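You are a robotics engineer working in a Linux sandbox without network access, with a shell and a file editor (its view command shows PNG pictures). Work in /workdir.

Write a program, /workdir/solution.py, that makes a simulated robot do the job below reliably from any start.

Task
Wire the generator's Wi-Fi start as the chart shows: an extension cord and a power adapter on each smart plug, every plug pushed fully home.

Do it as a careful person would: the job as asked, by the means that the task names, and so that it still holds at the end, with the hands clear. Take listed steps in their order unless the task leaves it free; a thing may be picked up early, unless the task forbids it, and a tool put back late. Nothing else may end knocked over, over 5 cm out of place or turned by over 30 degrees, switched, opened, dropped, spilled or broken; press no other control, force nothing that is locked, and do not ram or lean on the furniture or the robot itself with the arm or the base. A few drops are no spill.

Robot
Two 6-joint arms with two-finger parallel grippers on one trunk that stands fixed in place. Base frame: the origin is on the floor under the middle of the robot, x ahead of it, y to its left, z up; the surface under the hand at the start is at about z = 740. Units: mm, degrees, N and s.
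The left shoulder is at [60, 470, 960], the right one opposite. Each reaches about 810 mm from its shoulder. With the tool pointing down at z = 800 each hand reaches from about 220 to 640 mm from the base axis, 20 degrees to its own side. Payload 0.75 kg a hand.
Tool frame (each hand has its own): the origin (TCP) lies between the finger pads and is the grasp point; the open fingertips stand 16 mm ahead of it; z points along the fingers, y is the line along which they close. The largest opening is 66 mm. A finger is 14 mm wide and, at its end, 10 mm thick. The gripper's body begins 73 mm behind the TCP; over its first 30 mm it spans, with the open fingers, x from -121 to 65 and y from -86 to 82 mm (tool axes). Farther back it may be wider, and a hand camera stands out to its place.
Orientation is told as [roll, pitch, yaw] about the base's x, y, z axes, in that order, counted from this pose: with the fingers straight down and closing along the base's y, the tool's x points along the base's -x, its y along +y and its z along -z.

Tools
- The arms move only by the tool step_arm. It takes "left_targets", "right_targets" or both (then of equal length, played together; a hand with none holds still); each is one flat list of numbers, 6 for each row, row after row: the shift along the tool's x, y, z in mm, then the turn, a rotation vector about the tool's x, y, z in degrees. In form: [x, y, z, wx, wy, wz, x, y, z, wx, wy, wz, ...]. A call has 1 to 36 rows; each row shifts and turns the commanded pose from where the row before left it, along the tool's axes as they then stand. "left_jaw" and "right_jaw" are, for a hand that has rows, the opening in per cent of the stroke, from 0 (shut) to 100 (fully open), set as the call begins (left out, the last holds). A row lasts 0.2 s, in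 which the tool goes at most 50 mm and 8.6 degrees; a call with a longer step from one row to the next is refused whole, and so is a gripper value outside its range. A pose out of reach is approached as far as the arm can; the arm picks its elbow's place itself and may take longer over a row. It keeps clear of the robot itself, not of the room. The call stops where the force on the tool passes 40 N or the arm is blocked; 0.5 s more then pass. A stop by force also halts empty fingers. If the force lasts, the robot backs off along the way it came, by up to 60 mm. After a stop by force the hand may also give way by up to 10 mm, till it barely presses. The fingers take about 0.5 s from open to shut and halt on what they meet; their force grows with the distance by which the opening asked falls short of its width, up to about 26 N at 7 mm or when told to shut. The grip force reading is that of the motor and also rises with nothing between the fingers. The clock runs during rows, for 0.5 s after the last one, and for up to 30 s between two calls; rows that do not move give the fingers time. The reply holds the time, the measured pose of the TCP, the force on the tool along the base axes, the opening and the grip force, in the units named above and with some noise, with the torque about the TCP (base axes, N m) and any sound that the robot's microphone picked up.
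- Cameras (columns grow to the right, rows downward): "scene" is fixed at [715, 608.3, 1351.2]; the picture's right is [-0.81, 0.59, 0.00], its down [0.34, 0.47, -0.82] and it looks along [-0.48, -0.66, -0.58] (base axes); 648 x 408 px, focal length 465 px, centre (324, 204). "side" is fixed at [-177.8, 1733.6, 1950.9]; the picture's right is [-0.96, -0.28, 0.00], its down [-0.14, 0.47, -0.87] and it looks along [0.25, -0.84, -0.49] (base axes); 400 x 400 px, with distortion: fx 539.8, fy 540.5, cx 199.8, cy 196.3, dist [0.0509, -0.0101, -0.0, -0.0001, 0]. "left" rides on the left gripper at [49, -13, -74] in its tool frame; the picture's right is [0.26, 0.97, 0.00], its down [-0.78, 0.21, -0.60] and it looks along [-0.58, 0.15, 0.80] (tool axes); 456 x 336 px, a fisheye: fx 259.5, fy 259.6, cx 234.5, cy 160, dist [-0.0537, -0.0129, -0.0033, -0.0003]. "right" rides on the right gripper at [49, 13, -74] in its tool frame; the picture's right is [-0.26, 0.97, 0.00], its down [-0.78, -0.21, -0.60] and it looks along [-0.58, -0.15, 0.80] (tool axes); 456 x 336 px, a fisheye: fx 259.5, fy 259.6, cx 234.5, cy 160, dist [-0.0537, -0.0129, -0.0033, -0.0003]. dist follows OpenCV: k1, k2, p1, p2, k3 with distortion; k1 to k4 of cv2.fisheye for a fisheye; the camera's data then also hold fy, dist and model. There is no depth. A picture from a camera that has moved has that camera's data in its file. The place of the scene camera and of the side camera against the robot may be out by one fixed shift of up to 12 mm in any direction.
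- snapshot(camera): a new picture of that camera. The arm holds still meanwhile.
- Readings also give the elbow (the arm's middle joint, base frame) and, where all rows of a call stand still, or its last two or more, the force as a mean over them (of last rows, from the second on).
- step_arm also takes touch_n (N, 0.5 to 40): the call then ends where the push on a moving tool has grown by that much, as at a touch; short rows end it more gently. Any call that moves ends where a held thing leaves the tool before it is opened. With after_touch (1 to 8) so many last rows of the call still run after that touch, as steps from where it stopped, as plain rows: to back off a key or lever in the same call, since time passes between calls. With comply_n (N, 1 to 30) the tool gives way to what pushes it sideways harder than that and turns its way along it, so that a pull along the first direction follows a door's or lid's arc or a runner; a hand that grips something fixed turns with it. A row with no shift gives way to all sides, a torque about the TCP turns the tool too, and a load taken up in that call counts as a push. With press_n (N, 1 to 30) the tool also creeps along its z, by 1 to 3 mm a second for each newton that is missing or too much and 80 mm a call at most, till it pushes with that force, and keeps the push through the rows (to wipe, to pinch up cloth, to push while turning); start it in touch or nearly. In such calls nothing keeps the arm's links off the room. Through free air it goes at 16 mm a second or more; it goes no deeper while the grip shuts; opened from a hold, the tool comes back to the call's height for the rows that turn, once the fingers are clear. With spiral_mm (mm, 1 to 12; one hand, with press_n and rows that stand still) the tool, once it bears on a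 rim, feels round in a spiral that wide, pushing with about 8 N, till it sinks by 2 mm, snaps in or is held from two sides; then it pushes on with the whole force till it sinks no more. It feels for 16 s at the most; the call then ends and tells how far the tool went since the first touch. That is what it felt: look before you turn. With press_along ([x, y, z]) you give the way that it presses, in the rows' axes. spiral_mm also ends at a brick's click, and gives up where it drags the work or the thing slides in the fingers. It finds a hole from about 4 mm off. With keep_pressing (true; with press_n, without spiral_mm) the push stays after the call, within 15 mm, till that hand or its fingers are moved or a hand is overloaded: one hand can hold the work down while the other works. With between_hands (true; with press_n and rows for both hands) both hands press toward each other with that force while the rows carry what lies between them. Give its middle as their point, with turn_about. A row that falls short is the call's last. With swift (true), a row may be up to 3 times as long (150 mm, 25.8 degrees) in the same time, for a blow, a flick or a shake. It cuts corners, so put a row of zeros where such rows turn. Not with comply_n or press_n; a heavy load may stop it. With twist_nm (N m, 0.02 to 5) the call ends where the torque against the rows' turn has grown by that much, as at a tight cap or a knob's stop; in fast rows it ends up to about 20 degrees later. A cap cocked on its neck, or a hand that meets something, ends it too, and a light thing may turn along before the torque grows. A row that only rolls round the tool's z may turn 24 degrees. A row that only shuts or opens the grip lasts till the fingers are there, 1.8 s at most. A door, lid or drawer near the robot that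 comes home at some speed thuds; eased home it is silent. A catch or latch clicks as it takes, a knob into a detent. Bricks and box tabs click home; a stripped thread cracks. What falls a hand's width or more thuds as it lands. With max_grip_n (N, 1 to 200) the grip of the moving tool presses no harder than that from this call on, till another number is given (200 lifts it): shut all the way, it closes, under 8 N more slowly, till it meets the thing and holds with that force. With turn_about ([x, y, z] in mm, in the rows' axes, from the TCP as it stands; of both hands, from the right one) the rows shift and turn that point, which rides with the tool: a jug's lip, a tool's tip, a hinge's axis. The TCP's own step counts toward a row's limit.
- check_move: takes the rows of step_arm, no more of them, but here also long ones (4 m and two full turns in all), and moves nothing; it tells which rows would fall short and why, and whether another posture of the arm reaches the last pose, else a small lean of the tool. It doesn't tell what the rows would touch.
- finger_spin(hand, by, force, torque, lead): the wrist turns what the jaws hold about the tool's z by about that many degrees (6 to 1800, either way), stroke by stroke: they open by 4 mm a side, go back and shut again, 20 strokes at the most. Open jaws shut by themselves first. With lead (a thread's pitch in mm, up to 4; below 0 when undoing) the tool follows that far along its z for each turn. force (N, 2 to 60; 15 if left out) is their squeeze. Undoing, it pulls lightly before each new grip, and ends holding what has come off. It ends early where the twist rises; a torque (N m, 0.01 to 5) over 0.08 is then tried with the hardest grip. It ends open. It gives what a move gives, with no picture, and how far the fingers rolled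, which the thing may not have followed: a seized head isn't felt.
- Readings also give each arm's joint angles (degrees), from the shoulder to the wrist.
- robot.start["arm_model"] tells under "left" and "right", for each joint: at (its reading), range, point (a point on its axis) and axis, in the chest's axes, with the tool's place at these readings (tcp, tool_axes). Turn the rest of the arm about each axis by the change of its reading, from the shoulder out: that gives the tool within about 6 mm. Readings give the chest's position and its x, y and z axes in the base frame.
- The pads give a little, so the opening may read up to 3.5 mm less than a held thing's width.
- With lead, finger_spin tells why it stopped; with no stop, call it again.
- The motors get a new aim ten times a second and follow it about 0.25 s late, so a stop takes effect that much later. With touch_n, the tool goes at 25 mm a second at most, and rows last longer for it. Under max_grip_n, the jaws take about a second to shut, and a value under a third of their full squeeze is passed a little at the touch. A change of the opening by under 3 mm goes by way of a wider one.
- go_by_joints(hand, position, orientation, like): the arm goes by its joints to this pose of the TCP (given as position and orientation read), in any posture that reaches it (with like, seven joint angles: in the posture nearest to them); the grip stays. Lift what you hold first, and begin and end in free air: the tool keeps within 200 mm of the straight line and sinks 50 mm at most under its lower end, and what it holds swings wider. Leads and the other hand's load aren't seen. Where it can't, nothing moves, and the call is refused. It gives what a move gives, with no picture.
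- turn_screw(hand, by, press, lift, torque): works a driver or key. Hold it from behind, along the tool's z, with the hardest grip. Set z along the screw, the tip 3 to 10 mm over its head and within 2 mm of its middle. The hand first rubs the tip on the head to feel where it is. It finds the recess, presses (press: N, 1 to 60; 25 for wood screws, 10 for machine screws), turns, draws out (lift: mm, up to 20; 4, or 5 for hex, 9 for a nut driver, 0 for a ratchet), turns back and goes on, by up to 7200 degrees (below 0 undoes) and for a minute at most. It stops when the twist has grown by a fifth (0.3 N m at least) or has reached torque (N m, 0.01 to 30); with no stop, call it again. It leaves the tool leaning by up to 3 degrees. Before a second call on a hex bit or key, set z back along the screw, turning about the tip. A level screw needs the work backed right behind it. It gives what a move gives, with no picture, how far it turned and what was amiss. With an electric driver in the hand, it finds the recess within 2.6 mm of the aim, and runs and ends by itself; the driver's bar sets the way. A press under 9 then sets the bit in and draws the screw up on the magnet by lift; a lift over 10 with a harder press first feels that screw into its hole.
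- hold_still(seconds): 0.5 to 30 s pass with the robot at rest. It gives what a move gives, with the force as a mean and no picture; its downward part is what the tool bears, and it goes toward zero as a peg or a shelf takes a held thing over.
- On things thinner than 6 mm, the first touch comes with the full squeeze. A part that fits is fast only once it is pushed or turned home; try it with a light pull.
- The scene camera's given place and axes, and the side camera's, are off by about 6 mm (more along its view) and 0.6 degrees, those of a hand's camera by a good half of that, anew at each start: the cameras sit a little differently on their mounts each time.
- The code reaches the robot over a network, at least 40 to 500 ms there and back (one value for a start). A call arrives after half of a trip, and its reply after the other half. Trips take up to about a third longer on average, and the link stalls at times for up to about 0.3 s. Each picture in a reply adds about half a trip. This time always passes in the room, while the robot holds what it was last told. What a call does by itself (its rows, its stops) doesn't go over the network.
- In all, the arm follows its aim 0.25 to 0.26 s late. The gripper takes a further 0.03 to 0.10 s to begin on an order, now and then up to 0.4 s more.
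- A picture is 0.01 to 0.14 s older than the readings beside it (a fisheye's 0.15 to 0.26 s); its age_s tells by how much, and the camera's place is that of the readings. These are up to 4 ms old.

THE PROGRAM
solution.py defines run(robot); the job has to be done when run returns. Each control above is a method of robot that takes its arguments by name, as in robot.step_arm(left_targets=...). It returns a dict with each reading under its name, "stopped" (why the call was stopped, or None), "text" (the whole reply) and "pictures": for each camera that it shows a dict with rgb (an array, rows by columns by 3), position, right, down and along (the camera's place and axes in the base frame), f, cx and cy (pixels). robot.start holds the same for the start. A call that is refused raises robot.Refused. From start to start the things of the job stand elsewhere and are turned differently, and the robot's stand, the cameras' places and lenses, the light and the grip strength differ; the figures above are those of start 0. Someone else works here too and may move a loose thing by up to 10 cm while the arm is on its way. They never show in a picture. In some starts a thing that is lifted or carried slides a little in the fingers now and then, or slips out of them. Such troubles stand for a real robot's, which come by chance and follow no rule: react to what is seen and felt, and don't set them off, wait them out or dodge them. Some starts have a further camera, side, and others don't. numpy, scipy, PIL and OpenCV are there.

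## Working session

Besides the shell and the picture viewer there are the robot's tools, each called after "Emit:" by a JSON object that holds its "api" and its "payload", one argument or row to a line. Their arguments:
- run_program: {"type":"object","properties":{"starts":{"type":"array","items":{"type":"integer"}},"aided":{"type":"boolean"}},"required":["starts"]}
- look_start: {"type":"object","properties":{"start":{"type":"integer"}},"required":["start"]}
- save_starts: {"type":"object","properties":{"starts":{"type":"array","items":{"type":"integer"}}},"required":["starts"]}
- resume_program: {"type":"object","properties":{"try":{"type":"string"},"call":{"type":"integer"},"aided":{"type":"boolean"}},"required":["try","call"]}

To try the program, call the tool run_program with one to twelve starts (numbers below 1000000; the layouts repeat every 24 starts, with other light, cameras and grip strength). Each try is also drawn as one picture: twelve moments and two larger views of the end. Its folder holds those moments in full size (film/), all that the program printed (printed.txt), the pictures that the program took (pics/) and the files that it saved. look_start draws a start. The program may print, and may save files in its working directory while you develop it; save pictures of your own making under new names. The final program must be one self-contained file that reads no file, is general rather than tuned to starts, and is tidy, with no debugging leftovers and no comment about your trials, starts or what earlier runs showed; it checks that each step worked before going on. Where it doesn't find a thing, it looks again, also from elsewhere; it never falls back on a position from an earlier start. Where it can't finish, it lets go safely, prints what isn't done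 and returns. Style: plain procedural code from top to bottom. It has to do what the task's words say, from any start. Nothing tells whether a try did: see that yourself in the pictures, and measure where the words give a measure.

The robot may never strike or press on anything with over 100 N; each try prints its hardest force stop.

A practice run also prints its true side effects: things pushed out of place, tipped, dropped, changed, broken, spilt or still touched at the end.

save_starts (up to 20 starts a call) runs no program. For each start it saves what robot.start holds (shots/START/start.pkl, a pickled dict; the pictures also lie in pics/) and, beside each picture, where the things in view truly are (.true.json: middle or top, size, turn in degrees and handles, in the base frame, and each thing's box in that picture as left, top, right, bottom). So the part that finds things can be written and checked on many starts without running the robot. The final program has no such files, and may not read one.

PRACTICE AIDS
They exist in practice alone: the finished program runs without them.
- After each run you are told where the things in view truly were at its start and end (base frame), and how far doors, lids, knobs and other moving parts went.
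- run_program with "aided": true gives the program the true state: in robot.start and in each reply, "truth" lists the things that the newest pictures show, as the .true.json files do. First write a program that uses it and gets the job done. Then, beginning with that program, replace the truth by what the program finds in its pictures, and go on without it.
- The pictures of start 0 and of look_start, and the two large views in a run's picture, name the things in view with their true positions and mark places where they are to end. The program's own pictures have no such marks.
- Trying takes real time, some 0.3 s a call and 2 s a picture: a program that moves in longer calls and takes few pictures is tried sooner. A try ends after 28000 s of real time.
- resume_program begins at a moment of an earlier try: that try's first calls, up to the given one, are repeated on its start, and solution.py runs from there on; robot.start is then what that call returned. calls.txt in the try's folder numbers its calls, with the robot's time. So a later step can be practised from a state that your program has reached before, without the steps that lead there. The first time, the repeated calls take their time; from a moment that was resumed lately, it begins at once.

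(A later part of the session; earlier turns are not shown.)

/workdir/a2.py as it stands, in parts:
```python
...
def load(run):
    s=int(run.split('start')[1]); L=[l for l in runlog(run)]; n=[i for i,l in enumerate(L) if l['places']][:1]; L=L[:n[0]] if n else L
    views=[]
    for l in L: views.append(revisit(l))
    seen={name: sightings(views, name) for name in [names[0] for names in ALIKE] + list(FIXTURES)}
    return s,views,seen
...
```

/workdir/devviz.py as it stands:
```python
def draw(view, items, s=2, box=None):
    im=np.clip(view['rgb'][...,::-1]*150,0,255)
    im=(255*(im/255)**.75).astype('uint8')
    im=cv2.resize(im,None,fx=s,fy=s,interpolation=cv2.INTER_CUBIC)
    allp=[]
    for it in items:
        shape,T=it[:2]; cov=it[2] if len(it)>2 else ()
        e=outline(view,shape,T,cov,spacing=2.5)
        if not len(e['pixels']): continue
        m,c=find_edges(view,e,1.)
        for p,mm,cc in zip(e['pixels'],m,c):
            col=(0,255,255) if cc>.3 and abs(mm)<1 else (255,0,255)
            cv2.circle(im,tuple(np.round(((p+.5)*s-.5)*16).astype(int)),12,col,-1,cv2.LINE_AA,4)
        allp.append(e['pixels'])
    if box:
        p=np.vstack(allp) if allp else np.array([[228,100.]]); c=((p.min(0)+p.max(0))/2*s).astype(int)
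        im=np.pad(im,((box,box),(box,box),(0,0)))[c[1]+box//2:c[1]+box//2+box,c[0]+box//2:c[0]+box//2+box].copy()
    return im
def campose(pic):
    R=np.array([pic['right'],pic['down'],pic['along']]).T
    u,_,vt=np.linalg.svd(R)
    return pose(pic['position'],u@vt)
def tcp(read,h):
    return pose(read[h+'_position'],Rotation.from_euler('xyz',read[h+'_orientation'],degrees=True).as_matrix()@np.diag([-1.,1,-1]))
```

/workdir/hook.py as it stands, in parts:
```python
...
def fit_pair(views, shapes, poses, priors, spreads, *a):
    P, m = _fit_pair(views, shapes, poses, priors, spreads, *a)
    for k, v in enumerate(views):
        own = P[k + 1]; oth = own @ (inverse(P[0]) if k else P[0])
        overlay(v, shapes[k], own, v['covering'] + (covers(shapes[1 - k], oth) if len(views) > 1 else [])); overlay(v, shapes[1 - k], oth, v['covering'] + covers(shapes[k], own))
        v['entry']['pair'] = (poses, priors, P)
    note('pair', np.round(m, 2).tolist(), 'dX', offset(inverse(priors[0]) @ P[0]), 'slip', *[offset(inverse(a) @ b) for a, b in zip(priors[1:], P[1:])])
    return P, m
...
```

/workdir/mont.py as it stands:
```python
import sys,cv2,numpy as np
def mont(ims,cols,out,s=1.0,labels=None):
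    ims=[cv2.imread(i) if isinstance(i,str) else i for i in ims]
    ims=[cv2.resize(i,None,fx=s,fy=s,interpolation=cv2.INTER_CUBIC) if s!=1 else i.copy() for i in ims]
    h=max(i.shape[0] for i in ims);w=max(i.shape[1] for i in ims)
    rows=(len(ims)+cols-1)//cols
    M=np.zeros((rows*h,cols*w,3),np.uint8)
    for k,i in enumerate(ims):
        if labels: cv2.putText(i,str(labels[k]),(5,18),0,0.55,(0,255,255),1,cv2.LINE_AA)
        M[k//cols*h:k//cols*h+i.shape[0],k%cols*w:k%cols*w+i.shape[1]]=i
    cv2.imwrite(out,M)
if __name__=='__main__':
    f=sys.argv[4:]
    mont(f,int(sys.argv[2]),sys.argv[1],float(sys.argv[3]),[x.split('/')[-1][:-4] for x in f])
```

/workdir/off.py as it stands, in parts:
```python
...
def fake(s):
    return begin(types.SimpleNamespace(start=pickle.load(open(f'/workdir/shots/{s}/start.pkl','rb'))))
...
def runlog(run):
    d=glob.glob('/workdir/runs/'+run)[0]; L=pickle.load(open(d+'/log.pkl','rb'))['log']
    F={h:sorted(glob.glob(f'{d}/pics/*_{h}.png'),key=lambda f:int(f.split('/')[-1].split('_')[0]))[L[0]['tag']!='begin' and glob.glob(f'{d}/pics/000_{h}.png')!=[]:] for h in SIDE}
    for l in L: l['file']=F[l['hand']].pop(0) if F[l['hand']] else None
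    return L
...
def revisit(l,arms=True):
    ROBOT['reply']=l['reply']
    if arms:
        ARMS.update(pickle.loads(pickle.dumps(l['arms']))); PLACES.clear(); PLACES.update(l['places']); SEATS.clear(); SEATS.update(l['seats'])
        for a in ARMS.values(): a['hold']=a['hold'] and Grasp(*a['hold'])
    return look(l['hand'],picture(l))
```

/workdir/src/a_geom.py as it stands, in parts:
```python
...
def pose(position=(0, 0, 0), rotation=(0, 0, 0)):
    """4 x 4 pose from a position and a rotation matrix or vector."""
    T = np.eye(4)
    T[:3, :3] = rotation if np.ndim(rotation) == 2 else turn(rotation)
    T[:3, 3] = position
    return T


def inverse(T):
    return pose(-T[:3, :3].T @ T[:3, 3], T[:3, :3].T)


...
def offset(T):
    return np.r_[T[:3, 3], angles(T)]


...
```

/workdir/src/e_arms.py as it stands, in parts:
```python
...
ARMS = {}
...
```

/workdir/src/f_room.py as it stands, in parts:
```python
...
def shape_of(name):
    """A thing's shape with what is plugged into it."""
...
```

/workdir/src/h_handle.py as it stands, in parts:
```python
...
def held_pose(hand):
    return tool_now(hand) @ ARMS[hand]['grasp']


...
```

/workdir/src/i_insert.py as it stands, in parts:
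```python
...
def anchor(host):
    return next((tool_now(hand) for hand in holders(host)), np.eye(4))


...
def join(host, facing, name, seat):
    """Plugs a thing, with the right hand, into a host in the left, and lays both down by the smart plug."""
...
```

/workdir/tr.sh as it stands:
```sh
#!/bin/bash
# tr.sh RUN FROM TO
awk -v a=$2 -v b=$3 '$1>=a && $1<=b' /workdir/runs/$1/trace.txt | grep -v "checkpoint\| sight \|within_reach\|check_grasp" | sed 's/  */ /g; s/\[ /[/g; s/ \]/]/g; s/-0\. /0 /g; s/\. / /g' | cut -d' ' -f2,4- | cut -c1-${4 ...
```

```bash
cd /workdir && cat > s18.py <<'E'
exec(open('off.py').read())
np.set_printoptions(precision=1,suppress=True,linewidth=200,sign=' ')
S=pickle.load(open('/tmp/joins.pkl','rb')); fake(0); logs={}
for run,c,ok,last in S:
    L=logs.setdefault(run,None) or runlog(run); logs[run]=L
    i=[k for k,l in enumerate(L) if l['call']==c][0]; a,b=L[i],L[i+1]
    views=[revisit(a),revisit(b)]; hand='right'; host=ARMS['left']['holds']; link=ARMS['left']['grasp']
    shapes = [shape_of(ARMS[hand]['holds']), shape_of(host)]
    priors = ([inverse(held_pose(hand)) @ anchor(host) @ link]+ [inverse(ARMS[looker]['mount']) @ ARMS[looker]['grasp'] for looker in ('right','left')])
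    out=[]; t0=time.time()
    for dx in (0,-4,4):
        P,m=fit_pair(views,shapes,[pose((dx,0,0))@priors[0]]+priors[1:],priors,[(4,3,3,1.5,1.5,1.5)]+[(1,1,1,2,2,2)]*2)
        k=inverse(views[0]['camera']@P[1])@views[1]['camera']@P[2]
        out.append('%s %.2f %.2f'%((offset(inverse(k)@P[0])-last*ok)[:3],m[1],m[3]))
    print(run[1:3],run[9:],c,'' if ok else 'FAIL','|'.join(out))
print(time.time()-t0)
E
python3 s18.py | sed 's/  */ /g'
```

```text
27 0 201 [-1.2 0.4 -0.1] 0.21 0.93|[-1.2 0.4 -0.1] 0.19 0.93|[-1.2 0.4 -0.1] 0.23 0.93
27 0 275 [-0.3 0.3 -0.6] 0.72 0.68|[-0.3 0.3 -0.6] 0.72 0.68|[-0.3 0.3 -0.6] 0.72 0.68
27 0 340 [-0.2 0.2 0.6] 0.95 0.85|[-0.2 0.2 0.6] 0.95 0.85|[-0.2 0.2 0.6] 0.95 0.85
27 2 123 [-0.4 -0.3 0.6] 0.60 0.83|[-0.4 -0.3 0.6] 0.60 0.83|[-0.4 -0.3 0.6] 0.60 0.83
27 2 182 [ 0.1 0.1 -0.8] 0.75 0.72|[ 0.1 0.1 -0.8] 0.75 0.72|[ 0.1 0.1 -0.9] 0.75 0.72
27 2 347 [ 0.6 0.3 -0.3] 0.47 0.89|[ 0.6 0.3 -0.3] 0.47 0.89|[ 0.6 0.3 -0.3] 0.47 0.89
27 3 257 [ 0.4 -0.3 0.7] 0.90 0.94|[ 0.4 -0.3 0.7] 0.90 0.94|[ 0.4 -0.3 0.7] 0.90 0.94
27 3 323 [-0.5 -0.2 0.5] 0.80 0.85|[-0.5 -0.2 0.5] 0.79 0.85|[-0.5 -0.2 0.5] 0.80 0.85
27 3 433 [ 0.3 0.4 0.9] 0.61 0.92|[ 0.3 0.4 0.9] 0.61 0.92|[ 0.3 0.4 0.9] 0.61 0.92
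27 3 682 [ 0. -0.3 0.4] 0.97 0.95|[ 0. -0.3 0.4] 0.97 0.95|[ 0. -0.3 0.4] 0.96 0.95
28 12 125 FAIL [-2.3 1.8 -2.2] 0.60 0.87|[-2.3 1.8 -2.2] 0.60 0.87|[ 1. 1.3 2.6] 0.09 0.62
28 12 222 FAIL [-1.3 2. -1.8] 0.55 0.84|[-1.3 2. -1.8] 0.55 0.84|[ 1.9 1.6 3.3] 0.09 0.59
28 12 373 FAIL [-2.1 2.1 -1.8] 0.48 0.89|[-2.1 2.1 -1.9] 0.48 0.89|[ 0.9 1.2 2. ] 0.13 0.56
28 13 133 [-0.2 0.6 -0.6] 0.60 0.85|[-0.2 0.6 -0.6] 0.60 0.85|[-0.1 0.6 -0.5] 0.58 0.85
28 13 191 [-0.3 0.3 -0.2] 0.92 0.72|[-0.3 0.3 -0.2] 0.91 0.72|[-0.7 0.3 0.7] 0.30 0.72
28 13 270 FAIL [-0.4 -0.3 -1.7] 0.48 0.80|[-0.4 -0.3 -1.7] 0.48 0.80|[ 2.6 -1. 3.2] 0.08 0.55
28 13 611 [-0. -0.3 0.6] 0.97 0.90|[-0. -0.3 0.6] 0.97 0.90|[-0. -0.3 0.6] 0.97 0.90
28 4 114 [-0.3 -0.2 -0.2] 0.26 0.73|[-4.6 0.3 -1.8] 0.04 0.28|[-0.3 -0.2 -0.1] 0.26 0.73
28 4 184 [ 0. -0.1 0.2] 0.91 0.84|[ 5.5 -0.2 4.6] 0.10 0.09|[ 0. -0.2 0.2] 0.91 0.84
28 4 278 [ 0.3 0.2 -1.1] 0.31 0.86|[ 0.3 0.2 -1.1] 0.31 0.86|[ 0.3 0.2 -1. ] 0.31 0.86
28 4 388 [-0.6 0.2 0.3] 0.97 0.95|[-0.6 0.2 0.3] 0.97 0.95|[-0.6 0.2 0.3] 0.97 0.95
28 5 112 [-0.6 -0.3 0.8] 0.45 0.89|[-0.6 -0.2 0.9] 0.45 0.89|[-0.6 -0.2 0.8] 0.45 0.89
28 5 171 [ 0.2 -0.2 0.3] 0.84 0.92|[ 7.4 -0.5 3.8] 0.01 0.04|[ 0.2 -0.2 0.3] 0.84 0.92
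28 5 290 [-0.3 -0.2 0.3] 0.46 0.87|[-0.3 -0.2 0.2] 0.46 0.87|[-0.3 -0.2 0.3] 0.46 0.87
28 5 363 [ 0.2 -0. 1.1] 0.94 0.93|[ 2. -0. 5.2] 0.63 0.16|[ 0.1 -0. 1.1] 0.94 0.93
28 6 117 FAIL [-2.1 -0.7 -2.4] 0.46 0.69|[-2.1 -0.7 -2.4] 0.46 0.70|[ 0.8 -1.4 3.5] 0.08 0.62
28 6 207 [-0.1 0.2 -0.3] 0.59 0.63|[-0.1 0.2 -0.3] 0.59 0.63|[ 9. -0.1 2.6] 0.07 0.30
28 6 279 [-0.1 0.1 0.3] 0.85 0.92|[-0.1 0.1 0.3] 0.85 0.92|[-0.1 0.1 0.3] 0.85 0.92
28 6 349 [ 0.3 0. -0.5] 0.59 0.66|[ 0.3 0.1 -0.5] 0.59 0.66|[ 3.5 -0.4 2.9] 0.08 0.43
28 6 427 [-0. 0. 0.3] 0.95 0.90|[-0. 0. 0.3] 0.95 0.90|[-7.3 0.3 5.6] 0.40 0.26
28 8 110 FAIL [-2.1 -2.2 0.1] 0.42 0.76|[-2.1 -2.1 0.1] 0.42 0.76|[ 1.3 -2.1 3.9] 0.08 0.45
28 8 436 [-0.6 -0. -0.7] 0.52 0.76|[-0.6 -0. -0.7] 0.52 0.76|[ 2.4 -1.3 3.5] 0.14 0.48
28 8 535 [-0.1 -0.3 0.7] 0.96 0.90|[-0.1 -0.3 0.7] 0.96 0.90|[-5.1 -1.1 -2.6] 0.15 0.27
0.818852424621582
```

```bash
cd /workdir && ./tr.sh 028_start4 210 222 150 | grep -v "^[0-9]* glance\|^[0-9]* find\|fit m" | cut -c1-130 | tail -12; echo; ./tr.sh 028_start5 205 229 150 | grep -v "^[0-9]* glance\|^[0-9]* find" | cut -c1-130 | tail -22;  echo; ./tr.sh 028_start5 450 562 150 | grep  "TROUBLE\|tips\|pads\|take\|put_down" | cut -c1-80; python3 show.py 028_start5 '[466,467,483,484,505,507,509,561]' 1
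```

```text
210 pair [0.95, 0.64, 0.73, 0.96] dX [-0.3 -0.3 0 -0.2 -0.3 0.1] slip [0 0 -0.1 0.1 0.1 -0.] [0.1 0.1 0.1 0.1 -0.2 0.1]
210 tips [15.6 0.1 0.8] ang [-0.2 -0.5 -0.]
210 let_go left
215 park left
217 lay_down right
217 put_down right [277 82 756.]/90
219 TEXT ["right hand out of reach, approached as far as the arm can: row 5 (row 5: the arm would meet the robot's body; short by 
219 TROUBLE the arm fell short
219 recover
221 lay_down right
221 put_down right [264 58 756.]/104

207 park left
210 take right red smart plug G((-18.5, 5.1) f180 s0 t-43) False
212 fit m0.73 sh1.00 d [0.6 0.1 -0.1 -1 1.2 -0.2]
213 run_up miss [-3.3 -1.7 -1.7 -0.1 -0.4 0.]
214 fit m0.68 sh1.00 d [-0.6 0.5 0.3 -0.1 -0.1 0.2]
215 run_up miss [-0.8 -1.1 0.2 0.2 0.1 0.1]
216 fit m0.67 sh1.00 d [-0.8 1.1 0.3 0 0.1 -1.7]
217 run_up miss [-0.1 -0.1 -0.3 0 -0.4 -0.]
218 fit m0.59 sh1.00 d [-0.1 1.8 0.1 -0.1 0.3 -0.1]
219 run_up miss [-1 0.1 -0.2 0 0 -0.2]
220 fit m0.69 sh1.00 d [-0.8 0.8 0.5 0.1 -0.5 -2.4]
221 run_up miss [0 -0.1 0.5 0 0.3 0.1]
222 fit m0.64 sh1.00 d [-0.6 2.1 0.1 -0.2 0.1 -0.6]
223 run_up miss [1 -0.5 -0.5 0.1 0.2 -0.3]
224 fit m0.63 sh0.98 d [-0.6 1.7 0 -0.1 0.2 -1.6]
225 run_up miss [0.5 -0.2 0.3 0.2 0.2 -0.1]
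226 fit m0.62 sh1.00 d [-0.1 0.7 0.1 0.3 0 -0.2]
227 run_up miss [1 0 -0.2 -0.2 0.1 -0.1]
228 fit m0.63 sh1.00 d [-0.9 0.9 0.2 -0.2 0.3 -2.]
228 TROUBLE the hand does not settle over the red smart plug
228 recover
229 let_go right

453 put_down left [371 107 750.]/-85
459 take left green plug G((-14, 0) f0 s-10 t35) True
467 TROUBLE the green plug is not seen in the fingers
469 put_down left [397 99 750.]/-84
476 take left green plug G((-14, 0) f0 s-10 t35) True
484 TROUBLE the green plug is not seen in the fingers
486 put_down left [389 117 750.]/-78
493 take left green plug G((-14, 0) f0 s-10 t43) True
503 pads [-15.7 0.3 1.5] lean 43
505 pads [-15.5 0.2 0.4] lean 42
507 tips [-3.5 2.2 4.2] ang [0.8 -0.8 0.4]
509 tips [-0.1 6.4 3.3] ang [1.3 -0.4 0.5]
511 tips [-0.4 2.3 0.8] ang [0.3 -0.3 0.4]
513 tips [-0.9 0.5 1.2] ang [0.1 -0.5 -0.1]
515 tips [0.5 0.7 -1.1] ang [0.1 0.2 0.1]
517 tips [0.8 1.6 1.9] ang [0 -0.2 0.3]
519 tips [-0.7 -0.5 0.7] ang [0.3 -0.1 -0.2]
521 tips [-0.2 0.4 -0.4] ang [0.1 0.1 0.1]
523 tips [-2.9 0.5 1.3] ang [0.3 -0.2 -0.]
525 tips [-0.1 0.7 -0.5] ang [0 0.5 0.1]
527 tips [-2.4 -0.4 1.3] ang [0 -0.3 -0.3]
529 tips [-1.6 -1.3 -0.2] ang [0.1 -0.3 -0.2]
531 tips [-2.4 -0.2 0.1] ang [0.1 0.1 -0.1]
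533 tips [-0.2 0.4 -1.7] ang [-0.1 0.5 0.3]
535 tips [-2.2 1.1 0.7] ang [-0.2 -0.1 0.1]
537 tips [0.4 2 -1.3] ang [0.1 0.5 0.4]
539 tips [-2 -1 1.5] ang [-0.2 -0.1 -0.3]
541 tips [-0.1 -0.2 -1.] ang [-0.2 0.2 0.2]
543 tips [-1.1 -0.3 2.1] ang [-0.3 -0.2 -0.1]
545 tips [-0.2 0.6 0.1] ang [-0.1 0.4 0.2]
547 tips [-2 0.4 -2.1] ang [0 0.4 0.1]
549 tips [-0.9 0 -1.5] ang [-0.2 0.2 0.2]
551 tips [-0.2 0.4 -2.8] ang [-0.1 0.4 0.3]
553 tips [-0.8 0.7 0.2] ang [-0.1 -0.1 -0.1]
555 tips [0.2 1.7 -1.3] ang [0 0.4 0.3]
557 tips [-2.5 0.4 -0.5] ang [0.2 0 0.3]
559 tips [-0.8 -0.9 0.9] ang [-0.2 0 -0.2]
561 tips [-0.2 0.1 -1.3] ang [-0.1 0.7 0.2]
561 TROUBLE the green plug does not enter the outlet
```

View /workdir/v/a.png

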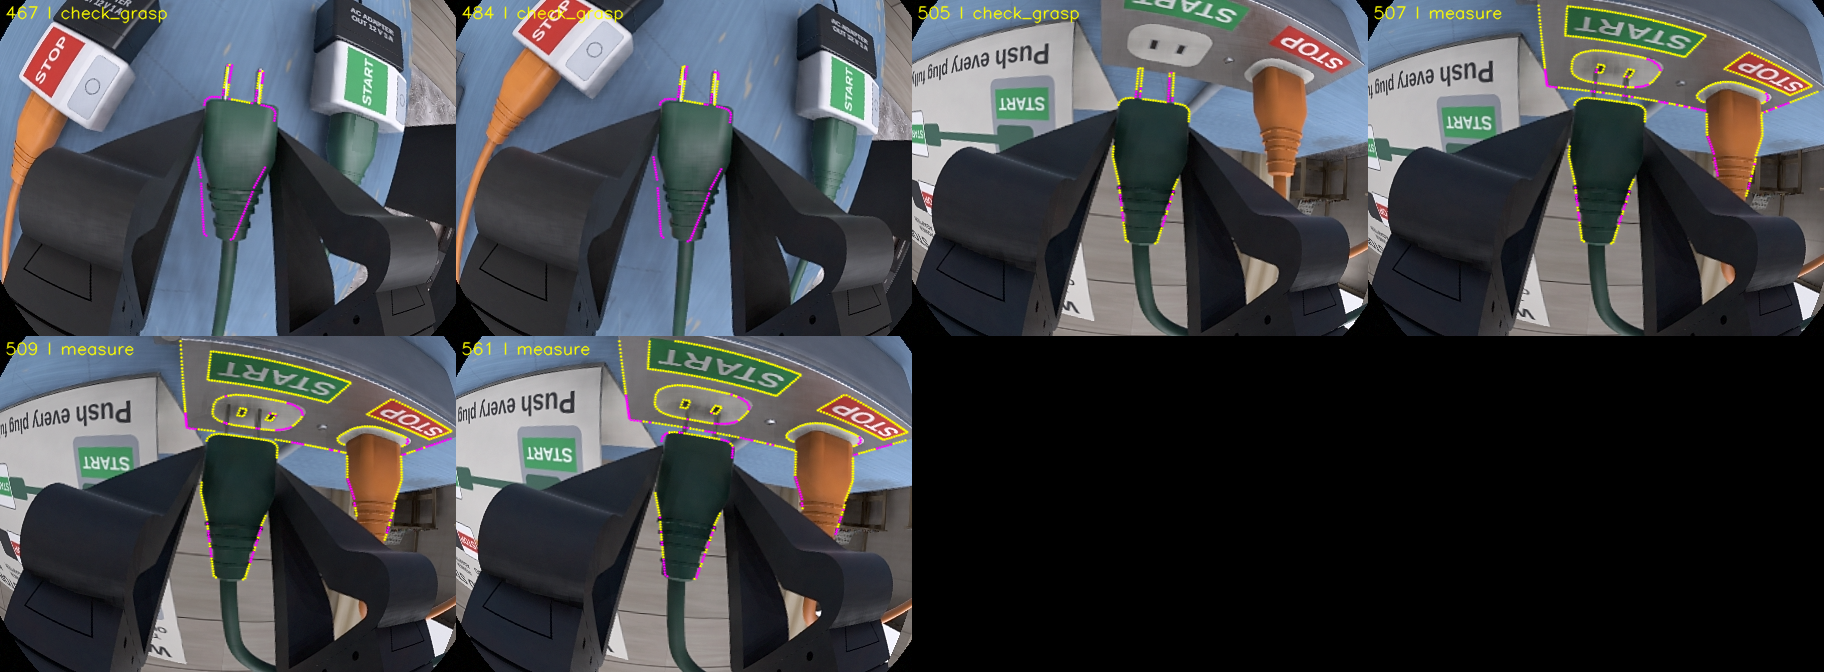

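```bash
cd /workdir; wc -l src/*.py; cat src/a_geom.py src/b_shapes.py src/c_vision.py
```

```text
   59 src/a_geom.py
  140 src/b_shapes.py
  231 src/c_vision.py
  122 src/d_detect.py
  181 src/e_arms.py
  143 src/f_room.py
  225 src/g_look.py
  233 src/h_handle.py
  197 src/i_insert.py
   53 src/j_run.py
 1584 total
from collections import namedtuple
from functools import cache
from itertools import permutations, product

import cv2
import numpy as np
from scipy.optimize import least_squares
from scipy.spatial import ConvexHull
from scipy.spatial.transform import Rotation


# ---------------------------------------------------------------- poses

def turn(vector):
    """Rotation matrix of a rotation vector in degrees."""
    return cv2.Rodrigues(np.radians(np.array(vector, float)))[0]


def angles(R):
    """Rotation vector in degrees of a rotation matrix."""
    return Rotation.from_matrix(R[:3, :3]).as_rotvec(degrees=True)


def pose(position=(0, 0, 0), rotation=(0, 0, 0)):
    """4 x 4 pose from a position and a rotation matrix or vector."""
    T = np.eye(4)
    T[:3, :3] = rotation if np.ndim(rotation) == 2 else turn(rotation)
    T[:3, 3] = position
    return T


def inverse(T):
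    return pose(-T[:3, :3].T @ T[:3, 3], T[:3, :3].T)


def carry(T, points):
    return np.asarray(points, float) @ T[:3, :3].T + T[:3, 3]


def step(six):
    """The pose of a small shift and turn, and below its reverse."""
    return pose(six[:3], six[3:])


def offset(T):
    return np.r_[T[:3, 3], angles(T)]


def length(v):
    return float(np.linalg.norm(v))


def wrap(degrees):
    return (degrees + 180) % 360 - 180


def heading(T):
    return np.degrees(np.arctan2(T[1, 0], T[0, 0]))



# ---------------------------------------------------------------- the things, in mm
# A shape is a set of convex solids and flat marks, with spots that show (1) or lack (-1) a material when it lies flat.
# A connector's x axis points the way it is pushed in (a socket's: the way it faces) from the middle of its
# mating face. A box's z axis points out of its sockets.

def corners(wide, high, radius):
    """Outline of a rectangle with rounded corners, from its half sizes."""
    arc = np.radians(np.linspace(0, 90, 5))
    return np.array([(sx * (wide - radius) + radius * np.cos(a), sy * (high - radius) + radius * np.sin(a))
                     for k, (sx, sy) in enumerate([(1, 1), (-1, 1), (-1, -1), (1, -1)]) for a in arc + k * np.pi / 2])


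def loft(*sections):
    """A solid through cross sections (x, half width, half height, corner radius)."""
    return np.array([(x, y, z) for x, *size in sections for y, z in corners(*size)])


def block(low, high, radius):
    """A box with rounded edges."""
    middle, half = np.add(low, high) / 2, np.subtract(high, low) / 2
    return middle + loft(*[(way * (half[0] - radius + radius * np.sin(a)), half[1] - cut, half[2] - cut, radius - cut)
                           for way in (-1, 1) for a in np.radians([0, 30, 60, 85])
                           for cut in [radius * (1 - np.cos(a))]])


def rod(*sections):
    return loft(*[(x, radius, radius, radius - .01) for x, radius in sections])


def patch(x0, x1, y0, y1, z):
    return np.array([(x0, y0, z), (x1, y0, z), (x1, y1, z), (x0, y1, z)], float)


def plate(y, *size):
    return np.c_[corners(*size) + (0, y), np.zeros(20)]


def spots(material, sign, xs, ys, z):
    return [((x, y, z), material, sign) for x in xs for y in ys]


def slots(x, way):
    return [(np.array([(x, y - 1.3, -3.9), (x, y + 1.3, -3.9), (x, y + 1.3, 3.9), (x, y - 1.3, 3.9)])[::way], 'hole')
            for y in (-6.35, 6.35)]


BLADES = [(patch(0, 15.2, y - .8, y + .8, 3.15), 'white') for y in (-6.35, 6.35)]
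SOCKET_GAP = 31.1


def cord_end(mix, prongs):
    body = loft((0, 12.2, 9.65, 4.3), (-1.1, 13.3, 10.75, 5.4), (-19.7, 13.25, 10.15, 4.8), (-31.1, 9.7, 8.1, 5.45))
    tail = loft((-31.1, 9.85, 8.7, 5.45), (-51.4, 6, 6, 5.99))
    return {'solids': [(body, mix), (tail, mix), (rod((-50, 4), (-60, 5)), None)] + (BLADES if prongs else []),
            'marks': [] if prongs else slots(0, 1), 'rest': 10.5,
            'spots': spots(mix, 1, (-4, -11, -18, -25), (-7, 0, 7), 3) + spots(mix, 1, (-32, -39, -46), (0,), 3)
            + spots(mix, -1, (-4, -18), (-20, 20), 3) + spots(mix, -1, (-44, -56), (-14, 14), 3)
            + spots(mix, -1, (8,), (-9, 0, 9), 3)}


def smart_plug(mix):
    body = np.vstack([block((-37.1, -25.8, -15.5), (0, 19.8, 15.85), 2.85),
                      block((-37.1, -23.8, -13.9), (0, 35.95, 9.8), 2.85)])
    return {'solids': [(body, 'white')] + BLADES,
            'marks': [(patch(-34, -3.25, -19.45, 10.2, 15.95), mix)] + slots(-37.1, -1), 'rest': 15.5,
            'spots': spots(mix, 1, (-30, -25, -12, -7), (-15, -5, 6), 15)
            + spots('white', 1, (-30, -18, -7), (15, 22, 29), 15) + spots('bench', 1, (-52, 14), (-18, 22), 0)
            + spots('bench', 1, (-18,), (-38, 48), 0)}


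def adapter():
    return {'solids': [(block((-35.9, -27.7, -15), (0, 27.7, 15), 2.4), 'black'),
                       (rod((-35.9, 3.5), (-47, 2.5)), None)] + BLADES, 'marks': [], 'rest': 15.,
            'spots': spots('black', 1, (-32, -18, -4), (-24, -10, 10, 24), 3) + spots('black', 1, (-42, -47), (0,), 3)
            + spots('black', -1, (-47, 11), (-20, 20), 3) + spots('black', -1, (-28, -8), (-39, 39), 3)
            + spots('black', -1, (8, 13), (0,), 3)}


def barrel():
    body = loft((0, 5.5, 5.5, 2), (-.85, 6.3, 6.3, 2.8), (-25, 6.3, 6.3, 2.8), (-25.85, 5.5, 5.5, 2))
    return {'solids': [(body, 'black'), (rod((-25.85, 3.7), (-37, 2)), 'black'),
                       (rod((0, 1.4), (7.3, 1.4), (8.5, .4)), 'white'), (rod((-36, 1.6), (-43, 2)), None)],
            'marks': [], 'rest': 6.4,
            'spots': spots('black', 1, (-3, -9, -16, -22), (-3, 3), 2) + spots('black', 1, (-29, -34), (0,), 2)
            + spots('black', -1, (-4, -14, -24), (-12, 12), 2) + spots('black', -1, (-36,), (-9, 9), 2)
            + spots('black', -1, (6, 11), (0,), 2)}


def labels(x):
    """START lies toward a box's -y, STOP toward its +y."""
    return [(patch(x, x + 16.85, y - 21.95, y + 21.95, .1), mix)
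            for y, mix in ((-SOCKET_GAP, 'green'), (SOCKET_GAP, 'red'))]


def label_spots(x):
    return (spots('green', 1, (x + 2.5, x + 14.5), (-49, -37, -25, -13), 0)
            + spots('red', 1, (x + 2.5, x + 14.5), (13, 25, 37, 49), 0) + spots('bench', -1, (-15, 20), (-54, 0, 54), 0))


def outlet():
    marks = labels(-40.45)
    for y in (-SOCKET_GAP, SOCKET_GAP):
        marks += [(patch(-3.9, 3.9, y + side - 1.35, y + side + 1.35, 0), 'hole') for side in (-6.35, 6.35)]
        marks += [(plate(y, 16.05, 18.55, 11.65), 'bright')]
    return {'solids': [(block((-44.75, -61.85, -38.2), (28.8, 61.85, .1), 1.1), 'white')], 'marks': marks,
            'rest': 38.2, 'spots': label_spots(-40.45)}


def relay():
    holes = [(plate(y, 3.07, 3.07, 3.06), 'hole') for y in (-SOCKET_GAP, SOCKET_GAP)]
    return {'solids': [(block((-47.5, -62.25, -37.45), (26.95, 62.25, 0), 4.85), 'white')],
            'marks': labels(-39.45) + holes, 'rest': 37.45, 'spots': label_spots(-39.45)}


def chart():
    """The easel, from the middle of its lower front edge."""
    across = range(-195, 196, 30)
    return {'solids': [(np.array([(x, y, z) for x, z in ((0, 0), (153, 265), (193, 0)) for y in (-210., 210)]), None)],
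            'marks': [], 'rest': 0.,
            'spots': spots('card', 1, (4,), across, 7) + spots('card', -1, (-7,), across, 0)
            + [spot for z in (7, 40, 80) for spot in spots('card', 1, (.58 * z,), (-203, -190, 190, 203), z)
               + spots('card', -1, (.58 * z,), (-230, -217, 217, 230), z)]}


def fingers(opening):
    """The two fingers in the tool's axes. Only their tips are matched; the rest just hides things."""
    tip = [(-1.87, .1, 17.02), (8.17, .1, 17.02), (7.62, 2.09, 18.13)]
    waist = [(16, 18.3, -22), (-6.5, 11.35, -22), (-15.7, 3.85, -22), (11.85, 4.9, -22)]
    base = [(-26.3, 6.75, -52), (14, 7.75, -45), (19.7, 26, -40), (-10, 20, -52)]
    root = [(x, y, z) for x, z in ((24, -40), (31, -52), (25, -75), (-20, -75), (-22, -52)) for y in (7, 32)]
    return {'solids': [(np.add(points, (0, opening / 2, 0)) * (1, side, 1), mix) for side in (1, -1)
                       for points, mix in ((tip + waist, 'black'), (waist + base, None), (root, None))], 'marks': []}


SHAPES = {'green socket': cord_end('moss', False), 'green plug': cord_end('moss', True),
          'orange socket': cord_end('orange', False), 'orange plug': cord_end('orange', True),
          'green smart plug': smart_plug('green'), 'red smart plug': smart_plug('red'),
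          'adapter': adapter(), 'barrel': barrel(), 'outlet': outlet(), 'relay': relay(), 'chart': chart()}
# ---------------------------------------------------------------- pictures

# Mixes of red, green and blue that are higher inside a material than around it.
MIXES = {'orange': (.6, 0, -.6), 'red': (.8, -.8, 0), 'green': (-.6, 1.2, -.6), 'moss': (-.3, .9, -1.1),
         'black': (-.15, -.15, -.5), 'white': (1.2, 0, -.6), 'bright': (.5, .5, 0), 'hole': (-.4, -.4, 0)}
BENCH_COLOUR = np.array([.8, 1., 1.21])


def develop(picture):
    """A picture with its colours scaled to those of the bench, and its lens."""
    rgb = np.asarray(picture['rgb'], np.float32)
    r, g, b = cv2.split(rgb + 6)
    bench = (b > 1.25 * r) & (g > 1.08 * r) & (b > 1.03 * g) & (g > 50)
    level = np.median(rgb[bench], axis=0) if bench.mean() > .02 else BENCH_COLOUR * 130
    gain = BENCH_COLOUR / level
    if level[2] > 235:
        gain[:] = gain[1]
    return {'rgb': rgb * gain.astype(np.float32), 'maps': {},
            'f': np.array([picture['f'], picture['fy']]), 'centre': np.array([picture['cx'], picture['cy']]),
            'dist': np.array(picture['dist'], float), 'blank': cv2.dilate(blank_corners(rgb), np.ones((9, 9)))}


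def blank_corners(rgb):
    """Where the picture ends: its rim and the corners outside the lens's circle."""
    rows, cols = np.indices(rgb.shape[:2])
    outside = np.hypot(rows - rgb.shape[0] / 2, cols - rgb.shape[1] / 2) > 246
    outside[[0, -1]] = outside[:, [0, -1]] = True
    return outside.astype(np.uint8)


def mix_map(view, mix, blur=.6):
    if (mix, blur) not in view['maps']:
        view['maps'][mix, blur] = cv2.GaussianBlur(view['rgb'] @ np.float32(MIXES[mix]), (0, 0), blur)
    return view['maps'][mix, blur]


def sample(image, pixels):
    flat = np.float32(pixels).reshape(-1, 2)
    count = len(flat)
    flat = np.resize(flat, (count // 256 + 1, 256, 2))
    values = cv2.remap(image, flat, None, cv2.INTER_LINEAR, borderMode=cv2.BORDER_REPLICATE)
    return values.reshape(-1, *image.shape[2:])[:count].reshape(*pixels.shape[:-1], *image.shape[2:])


def project(view, points):
    """Pixels of points given in the camera's axes."""
    across = np.hypot(points[..., 0], points[..., 1]) + 1e-9
    angle = np.minimum(np.arctan2(across, points[..., 2]), 1.45)
    bent = angle * np.polyval(np.r_[view['dist'][::-1], 1], angle ** 2)
    return points[..., :2] * (bent / across)[..., None] * view['f'] + view['centre']


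def rays(view, pixels):
    flat = (np.asarray(pixels, float) - view['centre']) / view['f']
    bent = np.hypot(flat[..., 0], flat[..., 1]) + 1e-9
    angle = bent
    for _ in range(8):
        angle = np.minimum(bent / np.polyval(np.r_[view['dist'][::-1], 1], angle ** 2), 1.45)
    return np.concatenate([flat * (np.sin(angle) / bent)[..., None], np.cos(angle)[..., None]], -1)


def in_picture(view, pixels):
    return sample(view['blank'], pixels) == 0


# ---------------------------------------------------------------- fitting shapes to pictures

def rim(points):
    """Indices of the corners on the outline of a convex solid, and the planes through the lens that bound it."""
    flat = points[:, :2] / np.maximum(points[:, 2:], .1 * np.hypot(points[:, :1], points[:, 1:2]) + 1e-3)
    corners = cv2.convexHull(np.float32(flat), returnPoints=False)[:, 0]
    lines = np.c_[flat[corners], np.ones(len(corners))]
    planes = np.cross(lines, np.roll(lines, -1, 0))
    return corners, planes / (np.linalg.norm(planes, axis=1, keepdims=True) + 1e-12)


def covers(shape, T):
    """What a shape at T in the camera's axes hides."""
    solids = [carry(T, solid) for solid, _ in shape['solids']]
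    return [rim(points)[1] for points in solids if points[:, 2].max() > 5]


def hidden(points, covering, margin):
    """Which points lie in the picture within the given outlines, widened by a margin in radians."""
    directions = points / np.linalg.norm(points, axis=-1, keepdims=True)
    result = np.zeros(points.shape[:-1], bool)
    for planes in covering:
        result |= (directions @ planes.T).min(-1) > -margin
    return result


def outline(view, shape, T, covering=(), spacing=3.):
    """Points on the visible edges of a shape at T: in its own axes, in pixels, with the outward normal."""
    solids = [(solid, mix, *rim(carry(T, solid))) for solid, mix in shape['solids']]
    eye = inverse(T)[:3, 3]
    loops = [(solid[corners], mix, [s[3] for s in solids if s[0] is not solid])
             for solid, mix, corners, _ in solids if mix]
    for mark, mix in shape['marks']:
        facing = np.cross(mark, np.roll(mark, -1, 0)).sum(0)
        sight = eye - mark.mean(0)
        if facing @ sight > .25 * length(facing) * length(sight):
            loops.append((mark[::-1], mix, [s[3] for s in solids[1:]]))
    found = []
    for number, (loop, mix, others) in enumerate(loops):
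        sides = np.roll(loop, -1, 0) - loop
        pixels = project(view, carry(T, loop))
        run = np.r_[0, np.cumsum(np.linalg.norm(np.roll(pixels, -1, 0) - pixels, axis=1) + 1e-6)]
        count = int(np.clip(run[-1] / spacing, 6, 300))
        place = np.interp((np.arange(count) + .5) * run[-1] / count, run, np.arange(len(run)))
        side = place.astype(int)
        points = loop[side] + sides[side] * (place - side)[:, None]
        seen = carry(T, points)
        pixels = project(view, seen)
        along = project(view, carry(T, points + sides[side] * 1e-3)) - pixels
        normals = along[:, ::-1] * [1, -1] / (np.linalg.norm(along, axis=1, keepdims=True) + 1e-12)
        own = ~hidden(seen, others, .004)
        shown = in_picture(view, pixels) & ~hidden(seen, covering, .012) & (seen[:, 2] > 10)
        found.append((points[own], pixels[own], normals[own], np.full(own.sum(), mix), shown[own],
                      np.full(own.sum(), number)))
    points, pixels, normals, mixes, shown, numbers = (np.concatenate(part) for part in zip(*found))
    return {'points': points[shown], 'pixels': pixels[shown], 'normals': normals[shown], 'mixes': mixes[shown],
            'loops': numbers[shown], 'share': shown.mean()}


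def find_edges(view, edge, reach):
    """For each outline point, how far outward the picture's edge lies, and how clear it is (0 to 1)."""
    shifts = np.arange(-2 * reach - 1.5, 2 * reach + 1.6, .5)
    lines = edge['pixels'][:, None] + edge['normals'][:, None] * shifts[:, None]
    profile = np.zeros(lines.shape[:2], np.float32)
    for mix in set(edge['mixes']):
        chosen = edge['mixes'] == mix
        profile[chosen] = sample(mix_map(view, mix), lines[chosen])
    drop = profile[:, :-3] - profile[:, 3:]
    shifts = (shifts[:-3] + shifts[3:]) / 2
    before, middle, after = drop[:, :-2], drop[:, 1:-1], drop[:, 2:]
    merit = np.where((middle >= before) & (middle > after), np.clip(middle, 0, .3), 0)
    best = np.argmax(merit * np.exp(-.5 * (shifts[1:-1] / reach) ** 2), axis=1)
    row = np.arange(len(best))
    a, b, c = before[row, best], middle[row, best], after[row, best]
    fine = np.clip(.25 * (c - a) / np.maximum(2 * b - a - c, 1e-6), -.25, .25)
    return shifts[1:-1][best] + fine, np.clip((merit[row, best] - .02) / .1, 0, 1)


def edge_equations(view, shape, T, covering, reach):
    """Normal equations for a step of the shape in its own axes, and how well its outline matches."""
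    edge = outline(view, shape, T, covering)
    if len(edge['points']) < 8:
        return np.zeros((6, 6)), np.zeros(6), 0., 0.
    miss, clear = find_edges(view, edge, reach)
    seen = carry(T, edge['points'])
    slope = np.stack([np.sum((project(view, seen + .01 * T[:3, i]) - edge['pixels']) * edge['normals'], 1)
                      for i in range(3)], 1) / .01
    J = np.c_[slope, np.radians(np.cross(edge['points'], slope))]
    weight = clear / (1 + (miss / (.6 * reach)) ** 2) ** 2 / (.7 + .35 * reach) ** 2
    match = np.mean(clear * np.exp(-.5 * miss ** 2))
    return (J.T * weight) @ J, (J.T * weight) @ miss, match, edge['share']


def fit(view, shape, T, spread, covering=(), prior=None, reaches=(5, 4, 3, 2, 1.5, 1, 1)):
    """Refines a shape's pose in the camera's axes. The prior pose holds within the spread (mm, degrees)."""
    prior = T if prior is None else prior
    stiffness = np.diag(1 / np.square(np.array(spread, float)))
    for reach in reaches:
        H, g, match, share = edge_equations(view, shape, T, covering, reach)
        T = T @ step(np.linalg.solve(H + stiffness, g + stiffness @ offset(inverse(T) @ prior)))
    return {'T': T, 'match': match, 'share': share, 'H': H}


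def search(view, shape, poses, radius, covering=(), keep=4):
    """The best matches among the given poses, each shifted across the picture by up to radius pixels."""
    stride = 2 if radius < 40 else 3
    grid = np.arange(-(radius // stride), radius // stride + 1, dtype=int) * stride
    shifts = np.stack(np.meshgrid(grid, grid), -1).reshape(-1, 2)
    shifts = shifts[np.hypot(*shifts.T) <= radius]
    pad = int(radius) + 2
    width = view['blank'].shape[1] + 2 * pad
    slopes, results = {}, []
    for T in poses:
        edge = outline(view, shape, T, covering, spacing=5.)
        if len(edge['points']) < 8:
            continue
        index = (np.round(edge['pixels']).astype(int) + pad) @ [1, width]
        total = 0
        for mix in set(edge['mixes']):
            if mix not in slopes:
                smooth = mix_map(view, mix, 1.5)
                slopes[mix] = [np.pad(np.gradient(smooth, axis=axis) * (view['blank'] == 0), pad).ravel()
                               for axis in (1, 0)]
            chosen = edge['mixes'] == mix
            where = index[chosen, None] + shifts @ [1, width]
            dx, dy = slopes[mix][0][where], slopes[mix][1][where]
            nx, ny = np.float32(edge['normals'][chosen].T[..., None])
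            drop = -(dx * nx + dy * ny) - .7 * np.abs(dx * ny - dy * nx)
            total = total + np.clip(drop / .05, 0, 1).sum(0)
        best = np.argmax(total)
        middle = carry(T, edge['points'].mean(0))
        moved = rays(view, project(view, middle) + shifts[best]) * length(middle)
        results.append((total[best] / (len(index) + 8), pose(moved - middle) @ T))
    return [T for _, T in sorted(results, key=lambda result: -result[0])[:keep]]


def adjoint(T):
    """Turns a small step taken before T into the same step taken after it."""
    R = T[:3, :3].T
    return np.block([[R, R @ np.radians(np.cross(T[:3, 3], np.eye(3)))], [np.zeros((3, 3)), R]])


def fit_pair(views, shapes, poses, priors, spreads):
    """Fits two shapes in one or two views. The poses are the second shape in the first one's axes, the first shape
    in the first view and, with two views, the second shape in the second view."""
    stiffness = np.diag(1 / np.square(np.ravel(spreads).astype(float)))
    for reach in (8, 6, 4, 3, 2, 1.5, 1, 1):
        H = stiffness.copy()
        g = stiffness @ np.concatenate([offset(inverse(T) @ prior) for T, prior in zip(poses, priors)])
        matches = []
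        for k, view in enumerate(views):
            across = inverse(poses[0]) if k else poses[0]
            own, other = np.zeros((2, 6, len(H)))
            own[:, 6 * k + 6:6 * k + 12] = np.eye(6)
            other[:, 6 * k + 6:6 * k + 12] = adjoint(across)
            other[:, :6] = -adjoint(across) if k else np.eye(6)
            sightings = [(shapes[k], poses[k + 1], own), (shapes[1 - k], poses[k + 1] @ across, other)]
            for (shape, T, J), beside in zip(sightings, sightings[::-1]):
                in_front = len(views) == 1 and shape is shapes[0]
                covering = view['covering'] + ([] if in_front else covers(*beside[:2]))
                h, pull, match, _ = edge_equations(view, shape, T, covering, reach)
                H += J.T @ h @ J
                g += J.T @ pull
                matches.append(match)
        poses = [T @ step(change) for T, change in zip(poses, np.linalg.solve(H, g).reshape(-1, 6))]
    return poses, matches
```

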